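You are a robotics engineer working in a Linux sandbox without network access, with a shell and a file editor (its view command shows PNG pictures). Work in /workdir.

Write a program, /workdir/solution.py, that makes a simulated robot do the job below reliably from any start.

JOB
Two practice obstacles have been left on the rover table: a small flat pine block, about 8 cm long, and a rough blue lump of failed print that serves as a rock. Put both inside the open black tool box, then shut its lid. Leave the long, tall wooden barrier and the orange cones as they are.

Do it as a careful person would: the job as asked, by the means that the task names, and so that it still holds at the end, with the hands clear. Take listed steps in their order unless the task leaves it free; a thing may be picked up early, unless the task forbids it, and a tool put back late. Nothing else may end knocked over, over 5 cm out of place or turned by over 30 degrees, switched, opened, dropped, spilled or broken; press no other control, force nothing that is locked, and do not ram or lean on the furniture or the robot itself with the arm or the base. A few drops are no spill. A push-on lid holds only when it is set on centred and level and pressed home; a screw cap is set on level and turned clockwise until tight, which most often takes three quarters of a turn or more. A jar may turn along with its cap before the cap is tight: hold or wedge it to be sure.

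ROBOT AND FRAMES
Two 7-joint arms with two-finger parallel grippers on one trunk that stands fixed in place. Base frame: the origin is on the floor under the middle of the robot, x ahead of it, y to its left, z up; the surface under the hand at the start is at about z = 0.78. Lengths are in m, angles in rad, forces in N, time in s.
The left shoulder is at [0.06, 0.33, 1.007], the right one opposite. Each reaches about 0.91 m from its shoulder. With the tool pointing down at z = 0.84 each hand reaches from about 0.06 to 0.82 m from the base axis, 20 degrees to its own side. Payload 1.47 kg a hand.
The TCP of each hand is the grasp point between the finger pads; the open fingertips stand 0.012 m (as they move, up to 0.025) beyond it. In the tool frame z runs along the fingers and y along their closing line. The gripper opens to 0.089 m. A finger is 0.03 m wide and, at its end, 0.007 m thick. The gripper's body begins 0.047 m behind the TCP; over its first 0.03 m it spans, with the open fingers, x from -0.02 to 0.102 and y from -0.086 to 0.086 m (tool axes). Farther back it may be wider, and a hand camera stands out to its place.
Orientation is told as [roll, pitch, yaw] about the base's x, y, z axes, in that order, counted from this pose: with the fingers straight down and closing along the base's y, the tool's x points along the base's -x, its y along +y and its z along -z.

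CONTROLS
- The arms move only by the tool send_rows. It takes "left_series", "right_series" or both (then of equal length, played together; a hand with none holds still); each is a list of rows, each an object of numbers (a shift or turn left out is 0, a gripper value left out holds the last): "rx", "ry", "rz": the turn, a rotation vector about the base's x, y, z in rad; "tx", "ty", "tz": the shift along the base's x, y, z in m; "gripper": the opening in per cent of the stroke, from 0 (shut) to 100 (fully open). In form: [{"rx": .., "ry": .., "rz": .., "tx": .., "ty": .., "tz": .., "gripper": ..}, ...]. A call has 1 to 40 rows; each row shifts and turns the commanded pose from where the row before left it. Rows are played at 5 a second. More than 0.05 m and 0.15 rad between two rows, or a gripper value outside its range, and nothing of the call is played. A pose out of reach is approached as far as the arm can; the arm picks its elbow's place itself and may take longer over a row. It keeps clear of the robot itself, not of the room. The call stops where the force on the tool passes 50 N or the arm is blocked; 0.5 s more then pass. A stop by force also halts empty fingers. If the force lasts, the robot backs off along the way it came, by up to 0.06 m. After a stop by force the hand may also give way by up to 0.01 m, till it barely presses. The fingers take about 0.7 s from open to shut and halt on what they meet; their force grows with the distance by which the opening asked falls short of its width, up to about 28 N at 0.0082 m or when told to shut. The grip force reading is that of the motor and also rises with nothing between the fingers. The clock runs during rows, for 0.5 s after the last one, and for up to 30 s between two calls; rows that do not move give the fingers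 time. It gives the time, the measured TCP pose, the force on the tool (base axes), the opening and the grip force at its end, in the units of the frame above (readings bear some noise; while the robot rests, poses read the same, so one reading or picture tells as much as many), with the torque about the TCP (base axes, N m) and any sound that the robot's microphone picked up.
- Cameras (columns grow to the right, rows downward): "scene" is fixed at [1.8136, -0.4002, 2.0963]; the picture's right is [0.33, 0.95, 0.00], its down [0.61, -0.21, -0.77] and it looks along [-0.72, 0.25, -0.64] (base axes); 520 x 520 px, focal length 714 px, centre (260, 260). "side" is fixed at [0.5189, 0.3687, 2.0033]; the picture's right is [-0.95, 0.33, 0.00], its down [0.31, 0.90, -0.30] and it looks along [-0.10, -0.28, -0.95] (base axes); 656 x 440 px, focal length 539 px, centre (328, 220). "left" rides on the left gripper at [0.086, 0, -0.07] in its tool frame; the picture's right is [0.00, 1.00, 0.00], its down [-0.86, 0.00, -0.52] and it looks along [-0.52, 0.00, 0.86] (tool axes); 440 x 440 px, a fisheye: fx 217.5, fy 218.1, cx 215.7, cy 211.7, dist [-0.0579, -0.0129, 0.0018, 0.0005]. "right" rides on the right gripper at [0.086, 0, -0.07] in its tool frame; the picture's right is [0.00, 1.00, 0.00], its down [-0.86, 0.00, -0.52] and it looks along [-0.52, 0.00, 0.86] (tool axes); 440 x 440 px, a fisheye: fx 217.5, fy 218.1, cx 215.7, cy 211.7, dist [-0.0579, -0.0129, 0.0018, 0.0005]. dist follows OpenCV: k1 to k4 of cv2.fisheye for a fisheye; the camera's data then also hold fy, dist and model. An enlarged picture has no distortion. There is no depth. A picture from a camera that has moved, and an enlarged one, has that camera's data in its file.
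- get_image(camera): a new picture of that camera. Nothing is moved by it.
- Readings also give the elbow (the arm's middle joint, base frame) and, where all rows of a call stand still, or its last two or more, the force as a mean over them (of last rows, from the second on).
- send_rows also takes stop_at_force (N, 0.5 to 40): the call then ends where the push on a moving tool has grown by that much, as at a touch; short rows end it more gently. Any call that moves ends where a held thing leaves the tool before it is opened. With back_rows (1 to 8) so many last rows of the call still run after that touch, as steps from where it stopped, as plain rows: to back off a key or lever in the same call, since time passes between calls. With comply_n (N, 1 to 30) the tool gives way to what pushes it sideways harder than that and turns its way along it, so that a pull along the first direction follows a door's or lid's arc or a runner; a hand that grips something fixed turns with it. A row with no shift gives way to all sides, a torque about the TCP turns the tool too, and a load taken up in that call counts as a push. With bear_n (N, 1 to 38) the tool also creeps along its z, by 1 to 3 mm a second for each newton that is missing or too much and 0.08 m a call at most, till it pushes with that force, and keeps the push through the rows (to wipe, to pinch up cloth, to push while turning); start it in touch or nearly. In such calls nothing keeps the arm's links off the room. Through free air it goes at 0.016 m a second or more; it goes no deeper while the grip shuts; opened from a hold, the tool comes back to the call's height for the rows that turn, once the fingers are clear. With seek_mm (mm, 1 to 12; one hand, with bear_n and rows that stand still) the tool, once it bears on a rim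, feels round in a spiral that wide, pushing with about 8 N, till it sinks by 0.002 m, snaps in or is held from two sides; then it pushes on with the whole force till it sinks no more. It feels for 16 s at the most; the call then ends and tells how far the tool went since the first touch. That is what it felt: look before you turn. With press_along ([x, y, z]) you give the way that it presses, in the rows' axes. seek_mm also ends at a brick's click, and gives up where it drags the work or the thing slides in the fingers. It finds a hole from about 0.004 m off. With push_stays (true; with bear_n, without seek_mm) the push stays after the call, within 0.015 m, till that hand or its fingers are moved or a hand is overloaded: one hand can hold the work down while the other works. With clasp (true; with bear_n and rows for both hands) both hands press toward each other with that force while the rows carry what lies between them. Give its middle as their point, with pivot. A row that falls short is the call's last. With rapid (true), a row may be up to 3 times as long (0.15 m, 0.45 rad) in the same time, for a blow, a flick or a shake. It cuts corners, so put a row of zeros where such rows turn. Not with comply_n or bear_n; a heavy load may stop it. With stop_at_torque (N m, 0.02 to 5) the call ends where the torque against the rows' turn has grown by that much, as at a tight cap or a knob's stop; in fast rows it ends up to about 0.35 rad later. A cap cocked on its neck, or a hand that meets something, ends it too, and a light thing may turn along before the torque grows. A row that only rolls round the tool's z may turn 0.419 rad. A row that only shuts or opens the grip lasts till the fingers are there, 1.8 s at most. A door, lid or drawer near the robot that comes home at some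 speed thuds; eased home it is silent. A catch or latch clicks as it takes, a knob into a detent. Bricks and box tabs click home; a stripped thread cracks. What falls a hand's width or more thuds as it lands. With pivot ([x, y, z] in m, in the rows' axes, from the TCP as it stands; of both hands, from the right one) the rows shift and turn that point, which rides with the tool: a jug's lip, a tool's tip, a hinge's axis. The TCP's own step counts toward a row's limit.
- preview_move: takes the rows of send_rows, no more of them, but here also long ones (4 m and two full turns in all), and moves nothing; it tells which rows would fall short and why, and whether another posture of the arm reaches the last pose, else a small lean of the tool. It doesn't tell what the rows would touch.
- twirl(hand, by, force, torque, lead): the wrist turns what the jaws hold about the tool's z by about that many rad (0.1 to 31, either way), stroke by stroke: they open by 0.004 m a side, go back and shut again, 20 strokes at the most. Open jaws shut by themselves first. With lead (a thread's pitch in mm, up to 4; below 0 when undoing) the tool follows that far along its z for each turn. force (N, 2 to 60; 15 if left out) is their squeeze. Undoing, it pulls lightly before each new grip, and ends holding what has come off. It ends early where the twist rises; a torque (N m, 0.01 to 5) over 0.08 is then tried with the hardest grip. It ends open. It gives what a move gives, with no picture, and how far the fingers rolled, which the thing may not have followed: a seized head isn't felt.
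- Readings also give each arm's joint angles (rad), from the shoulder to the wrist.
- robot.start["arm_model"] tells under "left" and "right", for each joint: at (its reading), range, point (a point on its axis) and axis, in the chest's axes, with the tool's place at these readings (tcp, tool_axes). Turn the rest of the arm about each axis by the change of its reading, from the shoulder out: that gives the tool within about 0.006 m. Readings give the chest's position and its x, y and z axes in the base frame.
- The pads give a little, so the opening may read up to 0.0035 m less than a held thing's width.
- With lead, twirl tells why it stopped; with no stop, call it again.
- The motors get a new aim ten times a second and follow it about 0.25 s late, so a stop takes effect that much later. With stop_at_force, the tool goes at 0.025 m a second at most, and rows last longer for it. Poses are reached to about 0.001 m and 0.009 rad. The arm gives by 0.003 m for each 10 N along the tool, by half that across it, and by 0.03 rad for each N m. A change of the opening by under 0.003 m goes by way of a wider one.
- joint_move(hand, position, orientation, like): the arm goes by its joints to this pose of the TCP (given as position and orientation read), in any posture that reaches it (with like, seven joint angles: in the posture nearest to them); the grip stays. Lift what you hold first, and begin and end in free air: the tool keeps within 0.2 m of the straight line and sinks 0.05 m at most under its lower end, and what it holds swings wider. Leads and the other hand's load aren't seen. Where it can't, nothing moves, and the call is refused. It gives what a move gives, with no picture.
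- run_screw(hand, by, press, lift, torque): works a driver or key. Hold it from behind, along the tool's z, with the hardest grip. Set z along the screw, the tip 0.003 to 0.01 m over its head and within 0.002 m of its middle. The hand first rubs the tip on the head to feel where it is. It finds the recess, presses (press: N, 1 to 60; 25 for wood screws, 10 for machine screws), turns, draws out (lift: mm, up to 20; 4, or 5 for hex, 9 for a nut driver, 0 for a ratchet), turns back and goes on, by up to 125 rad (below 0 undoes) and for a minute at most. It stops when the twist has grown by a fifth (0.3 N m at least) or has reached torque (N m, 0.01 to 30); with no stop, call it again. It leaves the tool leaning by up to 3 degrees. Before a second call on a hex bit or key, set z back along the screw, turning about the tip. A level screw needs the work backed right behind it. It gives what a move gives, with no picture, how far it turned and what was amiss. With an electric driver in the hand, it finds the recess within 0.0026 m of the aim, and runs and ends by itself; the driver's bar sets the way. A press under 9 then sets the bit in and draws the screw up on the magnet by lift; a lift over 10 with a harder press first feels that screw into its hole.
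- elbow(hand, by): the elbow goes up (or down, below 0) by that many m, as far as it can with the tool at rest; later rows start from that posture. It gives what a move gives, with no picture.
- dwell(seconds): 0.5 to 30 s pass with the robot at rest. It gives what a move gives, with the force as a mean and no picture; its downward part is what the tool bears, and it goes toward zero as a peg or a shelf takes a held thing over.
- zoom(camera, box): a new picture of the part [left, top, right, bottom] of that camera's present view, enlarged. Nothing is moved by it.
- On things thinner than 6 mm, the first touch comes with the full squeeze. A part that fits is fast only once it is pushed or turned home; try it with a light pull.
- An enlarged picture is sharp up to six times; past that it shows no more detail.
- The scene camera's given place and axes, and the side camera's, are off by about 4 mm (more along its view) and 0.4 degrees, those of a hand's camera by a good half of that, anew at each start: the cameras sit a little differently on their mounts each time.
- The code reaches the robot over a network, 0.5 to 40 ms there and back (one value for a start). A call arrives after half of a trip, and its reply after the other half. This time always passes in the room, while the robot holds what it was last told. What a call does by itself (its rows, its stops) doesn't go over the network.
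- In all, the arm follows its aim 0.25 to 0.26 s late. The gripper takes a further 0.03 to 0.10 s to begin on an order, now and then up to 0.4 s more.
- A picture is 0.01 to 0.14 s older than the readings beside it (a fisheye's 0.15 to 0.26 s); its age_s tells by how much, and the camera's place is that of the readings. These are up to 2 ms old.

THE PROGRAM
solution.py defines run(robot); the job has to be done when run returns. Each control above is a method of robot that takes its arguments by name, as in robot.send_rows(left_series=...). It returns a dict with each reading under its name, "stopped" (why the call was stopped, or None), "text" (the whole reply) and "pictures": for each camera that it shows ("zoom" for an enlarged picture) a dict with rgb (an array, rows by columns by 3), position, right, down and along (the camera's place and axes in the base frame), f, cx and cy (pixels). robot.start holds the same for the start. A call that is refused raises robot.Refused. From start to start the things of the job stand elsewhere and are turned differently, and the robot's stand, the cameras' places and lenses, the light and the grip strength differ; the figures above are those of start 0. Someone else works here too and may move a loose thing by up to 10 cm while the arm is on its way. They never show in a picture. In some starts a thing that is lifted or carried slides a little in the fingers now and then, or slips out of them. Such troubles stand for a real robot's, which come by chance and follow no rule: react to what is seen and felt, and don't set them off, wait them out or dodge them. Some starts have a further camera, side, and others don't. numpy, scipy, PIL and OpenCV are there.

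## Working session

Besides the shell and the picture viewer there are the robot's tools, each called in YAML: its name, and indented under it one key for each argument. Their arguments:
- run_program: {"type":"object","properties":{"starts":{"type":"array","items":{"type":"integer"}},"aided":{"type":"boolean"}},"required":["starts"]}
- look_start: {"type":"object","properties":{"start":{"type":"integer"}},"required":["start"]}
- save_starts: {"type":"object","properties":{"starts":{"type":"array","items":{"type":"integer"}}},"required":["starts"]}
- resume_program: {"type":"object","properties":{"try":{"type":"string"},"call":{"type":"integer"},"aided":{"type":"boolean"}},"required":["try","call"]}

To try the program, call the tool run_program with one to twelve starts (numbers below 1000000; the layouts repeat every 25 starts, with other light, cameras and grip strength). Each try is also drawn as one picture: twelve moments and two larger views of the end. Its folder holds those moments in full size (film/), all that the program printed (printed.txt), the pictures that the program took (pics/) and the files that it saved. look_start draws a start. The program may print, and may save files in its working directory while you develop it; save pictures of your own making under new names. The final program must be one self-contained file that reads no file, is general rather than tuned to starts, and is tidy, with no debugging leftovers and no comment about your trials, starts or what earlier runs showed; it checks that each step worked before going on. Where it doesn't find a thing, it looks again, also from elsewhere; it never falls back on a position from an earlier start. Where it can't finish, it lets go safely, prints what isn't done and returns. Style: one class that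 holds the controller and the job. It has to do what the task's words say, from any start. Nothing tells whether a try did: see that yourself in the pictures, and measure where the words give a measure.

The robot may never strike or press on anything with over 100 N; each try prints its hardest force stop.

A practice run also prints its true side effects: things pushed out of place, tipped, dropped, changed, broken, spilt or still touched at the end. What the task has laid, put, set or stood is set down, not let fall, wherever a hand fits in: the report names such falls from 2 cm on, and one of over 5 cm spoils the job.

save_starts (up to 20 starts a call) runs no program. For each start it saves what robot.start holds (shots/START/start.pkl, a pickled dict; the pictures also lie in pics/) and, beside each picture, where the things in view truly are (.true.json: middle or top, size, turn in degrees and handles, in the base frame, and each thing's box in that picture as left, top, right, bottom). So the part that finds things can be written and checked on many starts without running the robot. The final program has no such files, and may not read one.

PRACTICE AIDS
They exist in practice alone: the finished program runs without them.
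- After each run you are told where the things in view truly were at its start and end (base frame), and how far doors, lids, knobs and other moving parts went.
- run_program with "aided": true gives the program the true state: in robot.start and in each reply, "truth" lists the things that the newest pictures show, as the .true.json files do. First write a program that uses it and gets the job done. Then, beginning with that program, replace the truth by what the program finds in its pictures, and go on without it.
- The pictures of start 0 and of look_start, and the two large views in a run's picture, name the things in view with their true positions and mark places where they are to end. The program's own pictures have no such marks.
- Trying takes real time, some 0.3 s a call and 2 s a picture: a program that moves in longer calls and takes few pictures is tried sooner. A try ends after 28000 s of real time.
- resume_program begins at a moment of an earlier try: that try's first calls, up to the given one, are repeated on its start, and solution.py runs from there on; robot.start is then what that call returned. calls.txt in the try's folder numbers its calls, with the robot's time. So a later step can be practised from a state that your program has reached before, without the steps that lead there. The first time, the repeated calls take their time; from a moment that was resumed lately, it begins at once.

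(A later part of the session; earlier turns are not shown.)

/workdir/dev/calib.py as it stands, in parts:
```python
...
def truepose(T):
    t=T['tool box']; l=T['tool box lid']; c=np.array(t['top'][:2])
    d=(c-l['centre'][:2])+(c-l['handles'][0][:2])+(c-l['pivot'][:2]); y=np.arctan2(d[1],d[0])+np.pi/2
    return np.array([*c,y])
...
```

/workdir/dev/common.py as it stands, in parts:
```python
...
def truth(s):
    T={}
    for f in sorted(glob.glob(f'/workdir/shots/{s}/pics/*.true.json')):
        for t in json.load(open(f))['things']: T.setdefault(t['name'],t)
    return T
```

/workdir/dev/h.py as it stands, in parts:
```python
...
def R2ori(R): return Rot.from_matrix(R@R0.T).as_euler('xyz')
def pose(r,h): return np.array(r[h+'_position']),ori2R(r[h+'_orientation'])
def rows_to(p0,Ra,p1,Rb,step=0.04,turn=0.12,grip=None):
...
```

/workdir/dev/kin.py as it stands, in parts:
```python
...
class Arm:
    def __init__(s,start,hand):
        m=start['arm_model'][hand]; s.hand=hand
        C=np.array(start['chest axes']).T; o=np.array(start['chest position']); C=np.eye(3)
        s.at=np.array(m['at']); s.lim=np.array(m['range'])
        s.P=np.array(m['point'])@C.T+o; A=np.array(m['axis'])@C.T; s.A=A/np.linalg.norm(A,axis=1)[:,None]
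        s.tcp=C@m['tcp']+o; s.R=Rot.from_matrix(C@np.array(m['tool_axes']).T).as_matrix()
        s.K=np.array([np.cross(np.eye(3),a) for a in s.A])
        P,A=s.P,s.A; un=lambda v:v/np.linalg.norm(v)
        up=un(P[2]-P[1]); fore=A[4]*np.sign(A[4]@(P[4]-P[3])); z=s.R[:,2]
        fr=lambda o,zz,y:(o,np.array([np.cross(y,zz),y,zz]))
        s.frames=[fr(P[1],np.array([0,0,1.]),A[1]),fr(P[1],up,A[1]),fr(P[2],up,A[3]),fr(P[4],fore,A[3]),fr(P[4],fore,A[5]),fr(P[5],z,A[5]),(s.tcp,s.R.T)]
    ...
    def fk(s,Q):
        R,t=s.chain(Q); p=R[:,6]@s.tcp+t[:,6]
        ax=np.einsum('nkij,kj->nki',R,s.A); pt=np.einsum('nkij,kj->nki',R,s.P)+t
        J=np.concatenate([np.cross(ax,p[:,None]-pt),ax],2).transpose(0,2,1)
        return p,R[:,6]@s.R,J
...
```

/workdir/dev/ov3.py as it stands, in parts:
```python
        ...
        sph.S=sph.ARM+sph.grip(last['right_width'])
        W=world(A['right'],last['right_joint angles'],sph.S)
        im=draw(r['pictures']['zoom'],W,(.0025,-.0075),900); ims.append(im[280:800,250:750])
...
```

View /workdir/view/a.png

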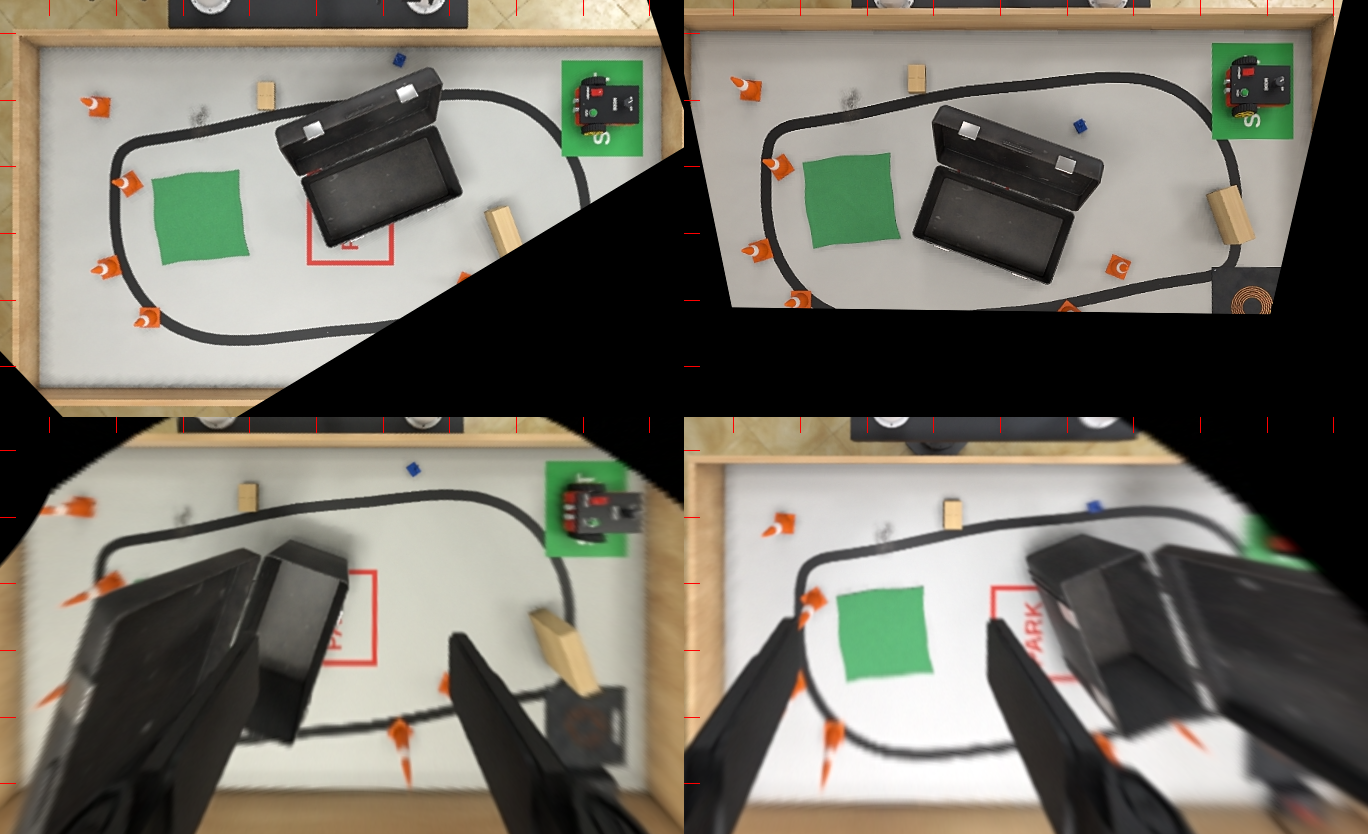

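```bash
cd /workdir/dev; cat > p_head.py <<'E'
"""Put the pine block and the blue failed print into the tool box, then shut its lid."""

import cv2
import numpy as np
from scipy.ndimage import map_coordinates
from scipy.spatial.transform import Rotation

HANDS = {"left": 1, "right": -1}
UP = np.array([0.0, 0.0, 1.0])
TOOL_DOWN = np.diag([-1.0, 1.0, -1.0])
STROKE = 0.089

# The rover table: its top, the top of its border, and a height that clears all that stands on it.
TABLE_Z, BORDER_Z, CLUTTER_Z = 0.78, 0.865, 0.88

# The tool box. Box axes: x along the hinge, y from the hinge to the latches, z up.
# Lid axes: the box's axes when the lid is shut, with the origin on the hinge.
FLOOR_Z, RIM_Z = 0.784, 0.903
HINGE = np.array([0.0, -0.106, 0.904])
LID_OPEN = np.radians(105)
LID_TOP = 0.055
HANDLE = np.array([0.0, 0.106, 0.076])
# Outlines as rounded rectangles: half length, half width, corner radius, height.
TUB_RINGS = [(0.1936, 0.0971, 0.012, 0.781), (0.1992, 0.1027, 0.012, 0.9005)]
LID_RINGS = [(0.2, 0.1034, 0.012, 0.002), (0.1963, 0.0998, 0.012, 0.0476), (0.19, 0.095, 0.007, 0.054)]

SIZES = {"pine block": (0.08, 0.05, 0.018), "blue lump": (0.036, 0.03, 0.024)}

# The right arm as capsules (link, one end, other end, radius); the left one is its mirror image.
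ARM_CAPSULES = [
    (1, (0, 0.085, 0), (0, 0.085, 0.07), 0.06),
    (1, (0, 0.04, 0.14), (0, 0, 0.24), 0.062),
    (2, (0.0525, 0.025, 0), (0.0525, -0.075, 0), 0.064),
    (3, (0.05, -0.07, -0.31), (0, -0.03, -0.23), 0.064),
    (4, (0, 0, -0.19), (0, 0, -0.14), 0.056),
    (4, (0, -0.025, -0.11), (0, -0.06, 0), 0.052),
    (4, (0, -0.025, 0), (0, 0.005, 0), 0.054),
    (5, (-0.04, 0, -0.005), (-0.076, 0, -0.01), 0.052),
    (5, (-0.076, 0, 0.02), (-0.076, 0, 0.08), 0.047),
    (5, (-0.04, 0, 0.03), (-0.04, 0, 0.03), 0.047),
]
PALM_CAPSULES = [
    ((0, 0.03, -0.068), (0, 0.012, -0.13), 0.03),
    ((0, -0.03, -0.068), (0, -0.012, -0.13), 0.03),
    ((0, 0.012, -0.135), (0, -0.012, -0.135), 0.04),
    ((0, 0, -0.072), (0, 0, -0.072), 0.028),
    ((0, 0.048, -0.16), (0, 0.048, -0.16), 0.014),
    ((0, -0.048, -0.16), (0, -0.048, -0.16), 0.014),
    ((-0.043, 0, -0.088), (-0.043, 0, -0.118), 0.024),
    ((0.092, 0, -0.083), (0.092, 0, -0.083), 0.022),
    ((0.072, 0, -0.102), (0.04, 0, -0.13), 0.014),
]
# Joint ranges that keep an arm from stretching out or folding onto itself.
ELBOW_RANGE, WRIST_RANGE = (0.42, 2.8), (-0.3, 2.95)


class ToolBoxJob:
    """Finds the things, plans the arms' ways round the open lid, and does the job."""

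    def __init__(self, robot):
        self.robot = robot
        self.state = dict(robot.start)
        self.rng = np.random.default_rng(0)
        self.arms = {hand: self.read_arm(hand) for hand in HANDS}
        self.border = None
        self.box = None
        self.lid = LID_OPEN
        self.things = {}
E
cat > p_plan.py <<'E'

    # ------------------------------------------------------------------ geometry

    @staticmethod
    def turn(axis, angle):
        """Rotation matrices about one unit axis, for one angle or an array of them."""
        cross = np.cross(np.eye(3), axis)
        angle = np.asarray(angle, float)[..., None, None]
        return np.eye(3) + np.sin(angle) * cross + (1 - np.cos(angle)) * (cross @ cross)

    @staticmethod
    def unit(vector):
        return vector / np.linalg.norm(vector, axis=-1, keepdims=True)

    @staticmethod
    def beads(first, last, radius):
        """Spheres (x, y, z, radius) that fill a capsule."""
        count = 1 + int(np.ceil(np.linalg.norm(np.subtract(last, first)) / (0.9 * radius)))
        return [(*centre, radius) for centre in np.linspace(first, last, count)]

    @staticmethod
    def slab_distance(points, centre, half):
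        over = np.abs(points - centre) - half
        return np.linalg.norm(np.maximum(over, 0), axis=-1) + np.minimum(over.max(-1), 0)

    @staticmethod
    def rod_distance(points, first, last):
        along = np.subtract(last, first)
        share = np.clip((points - first) @ along / (along @ along), 0, 1)
        return np.linalg.norm(points - first - share[..., None] * along, axis=-1)

    def box_frame(self):
        return np.array([self.box[0], self.box[1], 0.0]), self.turn(UP, self.box[2])

    # ------------------------------------------------------------------ the arms

    def read_arm(self, hand):
        """The arm's axes and its links' spheres in the base frame, at the start's readings."""
        model = self.state["arm_model"][hand]
        origin, chest = np.array(self.state["chest position"]), np.array(self.state["chest axes"])
        points = origin + np.array(model["point"]) @ chest
        axes = self.unit(np.array(model["axis"]) @ chest)
        tool = Rotation.from_matrix((np.array(model["tool_axes"]) @ chest).T).as_matrix()
        upper = self.unit(points[2] - points[1])
        fore = axes[4] * np.sign(axes[4] @ (points[4] - points[3]))
        frames = {1: (points[1], axes[1], upper), 2: (points[2], axes[3], upper),
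                  3: (points[4], axes[3], fore), 4: (points[4], axes[5], fore),
                  5: (points[5], axes[5], tool[:, 2])}
        links, spheres = [], []
        for link, first, last, radius in ARM_CAPSULES:
            at, y, z = frames[link]
            for bead in self.beads(first, last, radius):
                links.append(link)
                spheres.append([*(at + np.array(bead[:3]) @ [np.cross(y, z), -HANDS[hand] * y, z]), radius])
        limits = np.array(model["range"]) + [0.08, -0.08]
        limits[3], limits[5] = ELBOW_RANGE, WRIST_RANGE
        return {"zero": np.array(model["at"]), "limits": limits, "points": points, "axes": axes,
                "tcp": origin + np.array(model["tcp"]) @ chest, "tool": tool,
                "links": np.array(links), "spheres": np.array(spheres)}

    def joints(self, hand):
        return np.array(self.state[hand + "_joint angles"])

    def pose(self, hand):
        turned = Rotation.from_euler("xyz", self.state[hand + "_orientation"]).as_matrix()
        return np.array(self.state[hand + "_position"]), turned @ TOOL_DOWN

    def chain(self, hand, postures):
        """How each link is turned and shifted from the start, for an array of postures."""
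        arm = self.arms[hand]
        turned, shift, turns, shifts = np.eye(3), 0.0, [], []
        for angle, axis, point in zip((postures - arm["zero"]).T, arm["axes"], arm["points"]):
            further = turned @ self.turn(axis, angle)
            shift, turned = shift + (turned - further) @ point, further
            turns.append(turned)
            shifts.append(shift)
        return np.stack(turns, 1), np.stack(shifts, 1)

    def forward(self, hand, postures):
        """TCP places, tool axes and Jacobians."""
        arm = self.arms[hand]
        turns, shifts = self.chain(hand, postures)
        tcp = turns[:, 6] @ arm["tcp"] + shifts[:, 6]
        axes = np.einsum("nkij,kj->nki", turns, arm["axes"])
        points = np.einsum("nkij,kj->nki", turns, arm["points"]) + shifts
        jacobian = np.concatenate([np.cross(axes, tcp[:, None] - points), axes], 2)
        return tcp, turns[:, 6] @ arm["tool"], jacobian.transpose(0, 2, 1)

    def inverse(self, hand, postures, places, tools, steps):
        """The postures nearest to the given ones that reach the poses, and what they miss by."""
        limits = self.arms[hand]["limits"]
        for step in range(steps + 1):
            tcp, tool, jacobian = self.forward(hand, postures)
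            twist = Rotation.from_matrix(tools @ tool.transpose(0, 2, 1), assume_valid=True).as_rotvec()
            error = np.concatenate([places - tcp, twist], 1)
            if step == steps:
                return postures, np.abs(error).max(1)
            across = jacobian.transpose(0, 2, 1)
            change = (across @ np.linalg.solve(jacobian @ across + 1e-4 * np.eye(6), error[..., None]))[..., 0]
            change *= 0.5 / np.maximum(np.abs(change).max(1, keepdims=True), 0.5)
            postures = np.clip(postures + change, limits[:, 0], limits[:, 1])

    @staticmethod
    def fingertip(width):
        """How far the fingertips stand beyond the TCP at this opening."""
        return 0.025 - 0.013 * (width / STROKE) ** 3

    def body(self, hand, postures, width, load=()):
        """Centres, radii and parts ("arm", "palm", "finger", "load") of the spheres round an arm."""
        arm = self.arms[hand]
        palm = [bead for capsule in PALM_CAPSULES for bead in self.beads(*capsule)]
        fingers = []
        for side in (1, -1):
            knuckle = (0, side * (0.038 + 0.4 * width), -0.062)
            palm += self.beads(knuckle, (0, side * 0.045, -0.09), 0.017)
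            palm += self.beads(knuckle, (0, side * (width / 2 + 0.01), -0.033), 0.016)
            for x in (-0.008, 0.008):
                fingers += self.beads((x, side * (width / 2 + 0.007), -0.012),
                                      (x, side * (width / 2 + 0.003), self.fingertip(width) - 0.008), 0.01)
        own = np.array(palm + fingers + list(load))
        rest = np.concatenate([arm["spheres"][:, :3], arm["tcp"] + own[:, :3] @ arm["tool"].T])
        links = np.concatenate([arm["links"], np.full(len(own), 6)])
        parts = np.repeat(["arm", "palm", "finger", "load"], [len(arm["links"]), len(palm), len(fingers), len(load)])
        turns, shifts = self.chain(hand, postures)
        centres = np.concatenate([rest[links == link] @ turns[:, link].transpose(0, 2, 1) + shifts[:, link, None]
                                  for link in range(1, 7)], 1)
        return centres, np.concatenate([arm["spheres"][:, 3], own[:, 3]]), parts, links

    # ------------------------------------------------------------------ planning

    def clearance(self, hand, postures, width, load=(), touching=None, lid=None):
        """The free room round the arm in each posture.

        touching names what the fingers are meant to meet: "lid", or the thing that they
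        take up or set down. Without it the whole hand keeps above all that is on the table.
        """
        centres, radii, parts, links = self.body(hand, postures, width, load)
        tips = (parts == "finger") | (parts == "load")
        origin, axes = self.box_frame()
        local = (centres - origin) @ axes

        depth = np.clip(RIM_Z - local[..., 2], 0, None)
        over = np.abs(local[..., :2]) - [0.186, 0.089] + 0.047 * depth[..., None]
        wall = np.abs(np.linalg.norm(np.maximum(over, 0), axis=-1) + np.minimum(over.max(-1), 0) - 0.01) - 0.005
        above = local[..., 2] - RIM_Z
        room = np.hypot(np.maximum(wall, 0), np.maximum(above, 0)) + np.minimum(np.maximum(wall, above), 0)

        on_lid = (local - HINGE) @ self.turn([1, 0, 0], self.lid if lid is None else lid)
        to_lid = np.minimum(self.slab_distance(on_lid, [0, 0.108, 0.025], [0.2, 0.106, 0.031]),
                            self.slab_distance(on_lid, [0, 0.106, 0.07], [0.078, 0.012, 0.017]))
        if touching == "lid":
            to_lid = np.where(tips, 1.0, to_lid + np.where(parts == "arm", 0, 0.012))
        room = np.minimum(room, to_lid)

        low = touching in SIZES
        ground = np.where(low & (links >= 5), np.where(tips, 0, TABLE_Z), CLUTTER_Z - 0.02)
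        room = np.minimum(room, centres[..., 2] - ground)
        room = np.minimum(room, self.slab_distance(centres[..., ::2], [self.border - 0.012, 0], [0.012, BORDER_Z]))
        for name, thing in self.things.items():
            if low and name != touching:
                near = (centres - thing["centre"]) @ self.turn(UP, thing["yaw"])
                room = np.minimum(room, self.slab_distance(near, 0, thing["size"] / 2))

        other = "left" if hand == "right" else "right"
        turns, shifts = self.chain(other, self.joints(other)[None])
        corners = np.einsum("kij,kj->ki", turns[0], self.arms[other]["points"]) + shifts[0]
        line = [corners[1] - 0.3 * UP, corners[1], corners[3], corners[4], corners[6], self.pose(other)[0]]
        for first, last in zip(line, line[1:]):
            room = np.minimum(room, self.rod_distance(centres, first, last) - 0.11)
        room = np.minimum(room, np.linalg.norm(centres[..., :2], axis=-1) - np.where(centres[..., 2] > 1.45, 0.12, 0.05))
        shoulder = self.arms[hand]["points"][1]
        room = np.minimum(room, np.where(links >= 4, self.rod_distance(centres, shoulder - 0.3 * UP, shoulder) - 0.11, 1))
        return (room - radii).min(1)

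    def search(self, hand, low, high, poses, merit):
        """Evolve the parameters of a stroke together with the arm's posture for it.

        poses(parameters) gives the stroke's TCP places and tool axes, merit(parameters, postures)
        its worth and its clearance. Returns the best stroke, or None if the arm reaches none.
        """
        low, high = np.array(low, float), np.array(high, float)
        limits, shoulder = self.arms[hand]["limits"], self.arms[hand]["points"][1]
        params = self.rng.uniform(low, high, (1200, len(low)))
        seeds = self.rng.uniform([-0.9, -0.2, -1.3, 0.7, -1.3, 0.6, -2.6], [0.9, 1.2, 1.3, 2.2, 1.3, 2.3, 2.6], (len(params), 7))
        toward = poses(params)[0][:, 0] - shoulder
        seeds[:, 0] += -HANDS[hand] * np.arctan2(toward[:, 1], toward[:, 0])
        kept = None
        for spread in (0.14, 0.1, 0.07, 0.05, 0.035, 0.025, 0.015, 0):
            places, tools = poses(params)
            postures, miss = self.inverse(hand, seeds, places[:, 0], tools[:, 0], 8 if kept else 20)
            track = [postures]
            for index in range(1, places.shape[1]):
                postures, more = self.inverse(hand, postures, places[:, index], tools[:, index], 3)
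                miss = np.maximum(miss, more)
                track.append(postures)
            track = np.stack(track, 1)
            steady = np.abs(np.diff(track, axis=1)).max((1, 2)) < 0.45
            useful = np.argsort(np.where(steady, miss, 9))[:max(60, np.sum(steady & (miss < 0.002)))]
            params, track, miss = params[useful], track[useful], np.where(steady, miss, 1)[useful]
            worth, room = merit(params, track)
            spare = np.minimum(track - limits[:, 0], limits[:, 1] - track).min(1)
            worth = worth - 0.03 * np.maximum(0.2 - spare, 0).sum(1) - 0.0004 * (track[:, 0, [2, 4]] ** 2).sum(1)
            found = [worth - np.where(miss < 0.002, 0, 1 + miss), room, params, track]
            if kept:
                found = [np.concatenate(pair) for pair in zip(found, kept)]
            order = np.argsort(-found[0])[:24]
            kept = [values[order] for values in found]
            params = np.repeat(kept[2], 14, 0)
            params = np.clip(params + spread * (high - low) * self.rng.normal(size=params.shape) * self.rng.random((len(params), 1)), low, high)
            seeds = np.repeat(kept[3][:, 0], 14, 0) + 2 * spread * self.rng.normal(size=(len(params), 7))
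        worth, room, params, track = (values[0] for values in kept)
        if worth < -0.5:
            return None
        places, tools = poses(params[None])
        return {"hand": hand, "worth": worth, "room": room, "params": params, "track": track,
                "places": places[0], "tools": tools[0]}

    def stroke_room(self, hand, tracks, *args, **options):
        return self.clearance(hand, tracks.reshape(-1, 7), *args, **options).reshape(len(tracks), -1)

    def plan_set_down(self, hand, name, pitch_range, tilt=.15):
        size = np.array(SIZES[name])
        origin, axes = self.box_frame()
        def poses(params):
            x, y, yaw, pitch, tilt_x, tilt_y, lean_x, lean_y = params.T
            tool = axes @ self.turn(UP, yaw) @ self.turn([1, 0, 0], tilt_x) @ self.turn([0, 1, 0], tilt_y + pitch) @ TOOL_DOWN
            place = origin + np.stack([x, y, np.full_like(x, FLOOR_Z + 0.028)], 1) @ axes.T
            way = np.stack([lean_x, lean_y, np.ones_like(x)], 1) @ axes.T
            rise = np.array([0, 0.03, 0.06, 0.09, 0.13, 0.17])
            return place[:, None] + way[:, None] * rise[:, None], np.repeat(tool[:, None], len(rise), 1)
        load = [(x, y, 0.018, 0.018) for x in np.linspace(-size[0]/2+.012, size[0]/2-.012, 3) for y in (-size[1]/2+.012, size[1]/2-.012)]
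        def merit(params, tracks):
            room = self.stroke_room(hand, tracks, size[1] + 0.016, load, touching=name).min(1)
            return np.minimum(room, 0.03) - 0.008 * params[:, 3] ** 2 - 0.1 * (params[:, 4:6] ** 2).sum(1) - 0.005 * (params[:, 6:] ** 2).sum(1), room
        return self.search(hand, [-0.16, -0.06, -4, pitch_range[0], -tilt, -tilt, -0.5, -0.5], [0.16, 0.06, 4, pitch_range[1], tilt, tilt, 0.5, 0.5], poses, merit)

    def plan_lid(self, hand, beta=.6, gamma=.25):
        origin, axes = self.box_frame()
        angles = np.r_[LID_OPEN, np.linspace(LID_OPEN, 0, 15), 0]
        back = np.r_[0.05, np.zeros(15), 0.05]
        def poses(params):
            x, flip, lean, tip = params.T
            tool = self.turn([1, 0, 0], tip) @ self.turn([0, 1, 0], lean) @ self.turn(UP, np.pi * (flip > 0)) @ TOOL_DOWN
            place = HANDLE + np.outer(x, [1, 0, 0]) + np.outer(0.01 + .015*np.abs(np.sin(lean)), UP)
            swing = self.turn([1, 0, 0], angles)
            places = place[:, None] - tool[:, None, :, 2] * back[:, None]
            places = HINGE + np.einsum("kij,nkj->nki", swing, places)
            return origin + places @ axes.T, axes @ swing @ tool[:, None]
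        def merit(params, tracks):
            room = self.stroke_room(hand, tracks[:, ::2], 0.05, touching="lid", lid=np.tile(angles[::2], len(tracks))).min(1)
            return np.minimum(room, 0.03) - 0.02 * params[:, 2] ** 2 - 0.1 * params[:, 3] ** 2, room
        return self.search(hand, [-0.035, -1, -beta, -gamma], [0.035, 1, beta, gamma], poses, merit)
E
cat > t_plan.py <<'E'
import sys,time; from common import *; from calib import truepose
exec(open('p_head.py').read()+open('p_plan.py').read())
class R: pass
def mk(s):
    r=R(); r.start=load(s); j=ToolBoxJob(r); T=truth(s); j.box=truepose(T)+[0,0,np.pi]; j.border=T['pine block']['centre'][0]-.15
    for h,sg in HANDS.items():
        q,e=j.inverse(h,np.array([[-.8,-.5,0,1.8,0,1.8,1.]]),np.array([[.27,.58*sg,1.2]]),(j.turn(UP,-sg*1.0)@TOOL_DOWN)[None],40)
        j.state[h+'_joint angles']=q[0]; j.state[h+'_position']=[.27,.58*sg,1.2]
    return j
np.set_printoptions(precision=2,suppress=True,linewidth=200)
f=lambda p,sl:'   none' if p is None else f"{p['room']*1000:4.0f}/{p['worth']*1000:3.0f} {p['params'][sl]}"
if __name__=='__main__':
  for s in map(int,sys.argv[1:]):
    j=mk(s); t=time.time(); o=f'{s} {np.round(j.box[:2],2)} {np.degrees(j.box[2]-np.pi)%360:.0f}\n'
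    for h in HANDS:
        o+=f"   {h:5} pitch {f(j.plan_set_down(h,'pine block',(-.55,.55)),slice(0,6))} | flat {f(j.plan_set_down(h,'pine block',(0,0),.25),slice(4,6))} | lid {f(j.plan_lid(h),slice(0,4))}\n"
    print(o[:-1],round(time.time()-t),flush=True)
E
sed -i 's/, assume_valid=True//' p_plan.py; export OMP_NUM_THREADS=1 OPENBLAS_NUM_THREADS=1; (python3 t_plan.py 0 1 2 3 4 5 6 7 8 9 > /tmp/a.txt 2>&1 & python3 t_plan.py 10 11 12 13 14 15 16 17 18 19 > /tmp/b.txt 2>&1; wait); cat /tmp/a.txt /tmp/b.txt
```

```text
0 [0.71 0.05] 132
   left  pitch   24/ 22 [-0.04  0.01  3.86  0.19 -0.1   0.06] | flat   21/ 20 [-0.03 -0.05] | lid   30/ 27 [-0.03  0.16 -0.12 -0.13]
   right pitch  -24/-28 [-0.12 -0.02 -3.15  0.52 -0.04  0.09] | flat  -60/-62 [-0.05  0.11] | lid  -51/-70 [-0.01 -0.57 -0.6   0.24] 10
1 [ 0.73 -0.01] 39
   left  pitch  -14/-17 [ 0.14 -0.    0.12  0.26 -0.06  0.03] | flat  -17/-26 [-0.06  0.21] | lid  -62/-71 [ 0.03 -0.58  0.17  0.2 ]
   right pitch   25/ 23 [ 0.05 -0.01  0.75  0.36 -0.04 -0.03] | flat   21/ 21 [0.04 0.01] | lid   30/ 26 [ 0.03 -0.16  0.23 -0.12] 9
2 [0.67 0.19] 112
   left  pitch   26/ 23 [ 0.   -0.01 -3.87  0.32 -0.04  0.1 ] | flat   22/ 19 [0.02 0.16] | lid   30/ 27 [-0.02  0.86  0.03 -0.12]
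   right pitch  -15/-20 [ 0.13 -0.01 -0.08  0.43  0.14  0.01] | flat  -28/-30 [-0.08  0.04] | lid    none 9
3 [0.75 0.04] 84
   left  pitch   -9/-11 [-0.14 -0.01  3.8   0.01 -0.04  0.04] | flat   -7/-11 [-0.1   0.09] | lid  -26/-44 [-0.01 -0.47 -0.6   0.13]
   right pitch   10/  8 [ 0.07 -0.01  0.34  0.44  0.04 -0.02] | flat   15/ 13 [-0.04  0.1 ] | lid  -40/-57 [ 0.   -0.58  0.48  0.16] 8
4 [ 0.71 -0.  ] 350
   left  pitch   25/ 23 [ 0.06 -0.01  0.68  0.29 -0.04  0.03] | flat   22/ 21 [-0.08  0.05] | lid   30/ 26 [ 0.04 -0.12  0.24 -0.15]
   right pitch   25/ 23 [ 0.02 -0.01  0.71  0.26 -0.03  0.09] | flat   22/ 21 [-0.01  0.11] | lid    none 9
5 [ 0.64 -0.02] 19
   left  pitch   25/ 21 [ 0.07 -0.01  0.74  0.55  0.04 -0.09] | flat   22/ 18 [-0.12  0.11] | lid   30/ 26 [ 0.04 -0.77  0.19 -0.12]
   right pitch   25/ 23 [-0.06 -0.01  0.73  0.33 -0.04  0.01] | flat   22/ 22 [0.03 0.02] | lid  -35/-52 [ 0.04 -0.13  0.6   0.17] 9
6 [0.76 0.03] 8
   left  pitch   25/ 22 [ 0.05 -0.02  0.67  0.21 -0.1   0.07] | flat   21/ 19 [-0.1   0.06] | lid   30/ 25 [ 0.04 -0.7   0.34 -0.12]
   right pitch   25/ 23 [ 0.03 -0.01  0.7   0.36 -0.04 -0.04] | flat   19/ 18 [ 0.08 -0.  ] | lid    none 8
7 [ 0.68 -0.06] 161
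   left  pitch   26/ 24 [-0.04  0.01  3.87  0.27 -0.01  0.1 ] | flat   21/ 20 [0.03 0.05] | lid    none
   right pitch   26/ 24 [ 0.   -0.01  2.43  0.38 -0.01  0.01] | flat   22/ 18 [0.13 0.06] | lid   30/ 27 [-0.01  1.   -0.17 -0.12] 9
8 [0.75 0.04] 106
   left  pitch   21/ 18 [-0.11  0.01 -3.73 -0.05 -0.07  0.05] | flat   21/ 19 [-0.01  0.09] | lid   17/  5 [-0.    0.28 -0.57 -0.08]
   right pitch  -20/-24 [ 0.13 -0.01 -0.3   0.43  0.08  0.05] | flat  -35/-37 [-0.06  0.01] | lid    none 8
9 [0.7  0.05] 131
   left  pitch   26/ 23 [-0.   -0.01 -3.84  0.3  -0.03  0.11] | flat   21/ 21 [-0.02 -0.04] | lid   31/ 27 [-0.04  0.37 -0.12 -0.13]
   right pitch  -22/-26 [-0.12 -0.02 -3.17  0.53 -0.04  0.08] | flat  -60/-61 [-0.04 -0.09] | lid  -43/-59 [ 0.03 -0.65 -0.6   0.2 ] 9
10 [0.72 0.04] 208
   left  pitch   26/ 25 [-0.06 -0.01  2.45  0.31 -0.    0.05] | flat   22/ 20 [0.08 0.07] | lid    none
   right pitch   26/ 24 [-0.04 -0.01  2.4   0.31  0.02  0.06] | flat   21/ 20 [-0.03  0.01] | lid   26/ 10 [-0.03  0.12 -0.6  -0.25] 9
11 [0.66 0.23] 22
   left  pitch   26/ 23 [ 0.06 -0.01  0.69  0.33  0.02  0.04] | flat   23/ 20 [-0.16  0.04] | lid   30/ 28 [-0.03 -0.46 -0.   -0.12]
   right pitch   25/ 24 [ 0.05 -0.01  0.68  0.27 -0.04  0.04] | flat   21/ 19 [0.07 0.04] | lid    none 9
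12 [ 0.76 -0.13] 189
   left  pitch   24/ 20 [-0.06 -0.01 -3.82  0.27 -0.1   0.13] | flat   17/ 11 [0.14 0.2 ] | lid    none
   right pitch   26/ 24 [-0.06 -0.01  2.4   0.34  0.    0.05] | flat   21/ 19 [-0.02 -0.1 ] | lid   30/ 22 [-0.04  0.7  -0.43 -0.18] 9
13 [0.7  0.06] 70
   left  pitch  -21/-24 [-0.14 -0.05 -1.33 -0.12  0.12  0.03] | flat  -20/-25 [-0.08  0.18] | lid  -20/-35 [ 0.03 -0.96 -0.6   0.1 ]
   right pitch   24/ 23 [ 0.06 -0.01  0.65  0.23 -0.04  0.02] | flat   21/ 20 [-0.01  0.1 ] | lid   30/ 23 [ 0.04 -0.5   0.4  -0.14] 10
14 [ 0.78 -0.02] 70
   left  pitch  -25/-31 [-0.16 -0.05 -2.21  0.26  0.11  0.15] | flat  -35/-49 [0.25 0.25] | lid    none
   right pitch   22/ 20 [ 0.09 -0.    0.67  0.19  0.04  0.04] | flat   19/ 16 [0.13 0.1 ] | lid   -2/-13 [ 0.   -0.07  0.59  0.03] 8
15 [0.72 0.06] 205
   left  pitch   26/ 24 [-0.05 -0.01  2.42  0.28  0.01  0.07] | flat   22/ 21 [0.04 0.04] | lid    none
   right pitch   25/ 24 [-0.04 -0.01  2.45  0.35 -0.02  0.01] | flat   21/ 20 [-0.01  0.01] | lid   30/ 19 [-0.03  0.44 -0.6  -0.18] 9
16 [0.68 0.11] 144
   left  pitch   26/ 24 [ 0.01  0.01 -2.39  0.35  0.03  0.05] | flat   20/ 19 [ 0.01 -0.01] | lid   30/ 28 [-0.02  0.8   0.02 -0.12]
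   right pitch  -18/-22 [-0.12  0.   -3.11  0.48 -0.01  0.05] | flat  -30/-41 [0.23 0.12] | lid    none 9
17 [0.64 0.1 ] 345
   left  pitch   26/ 24 [ 0.08 -0.01  2.43  0.42 -0.06  0.02] | flat   22/ 20 [-0.01  0.14] | lid   30/ 25 [ 0.04 -0.43  0.27 -0.15]
   right pitch   25/ 23 [ 0.08 -0.01  2.44  0.26  0.02  0.06] | flat   22/ 21 [0.08 0.03] | lid    none 9
18 [ 0.66 -0.05] 12
   left  pitch   25/ 20 [ 0.04 -0.01  0.77  0.54  0.1  -0.1 ] | flat   20/ 18 [-0.07 -0.08] | lid   30/ 26 [ 0.04 -0.99  0.24 -0.12]
   right pitch   25/ 24 [ 0.07 -0.01  0.72  0.32 -0.05  0.01] | flat   22/ 21 [ 0.04 -0.  ] | lid    none 9
19 [0.72 0.05] 209
   left  pitch   25/ 23 [-0.01 -0.01 -3.82  0.27 -0.02  0.08] | flat   22/ 20 [0.1  0.04] | lid    none
   right pitch   26/ 24 [-0.04 -0.01  2.39  0.35 -0.02  0.03] | flat   22/ 19 [-0.01  0.1 ] | lid    9/ -6 [-0.04  0.17 -0.6  -0.24] 8
```

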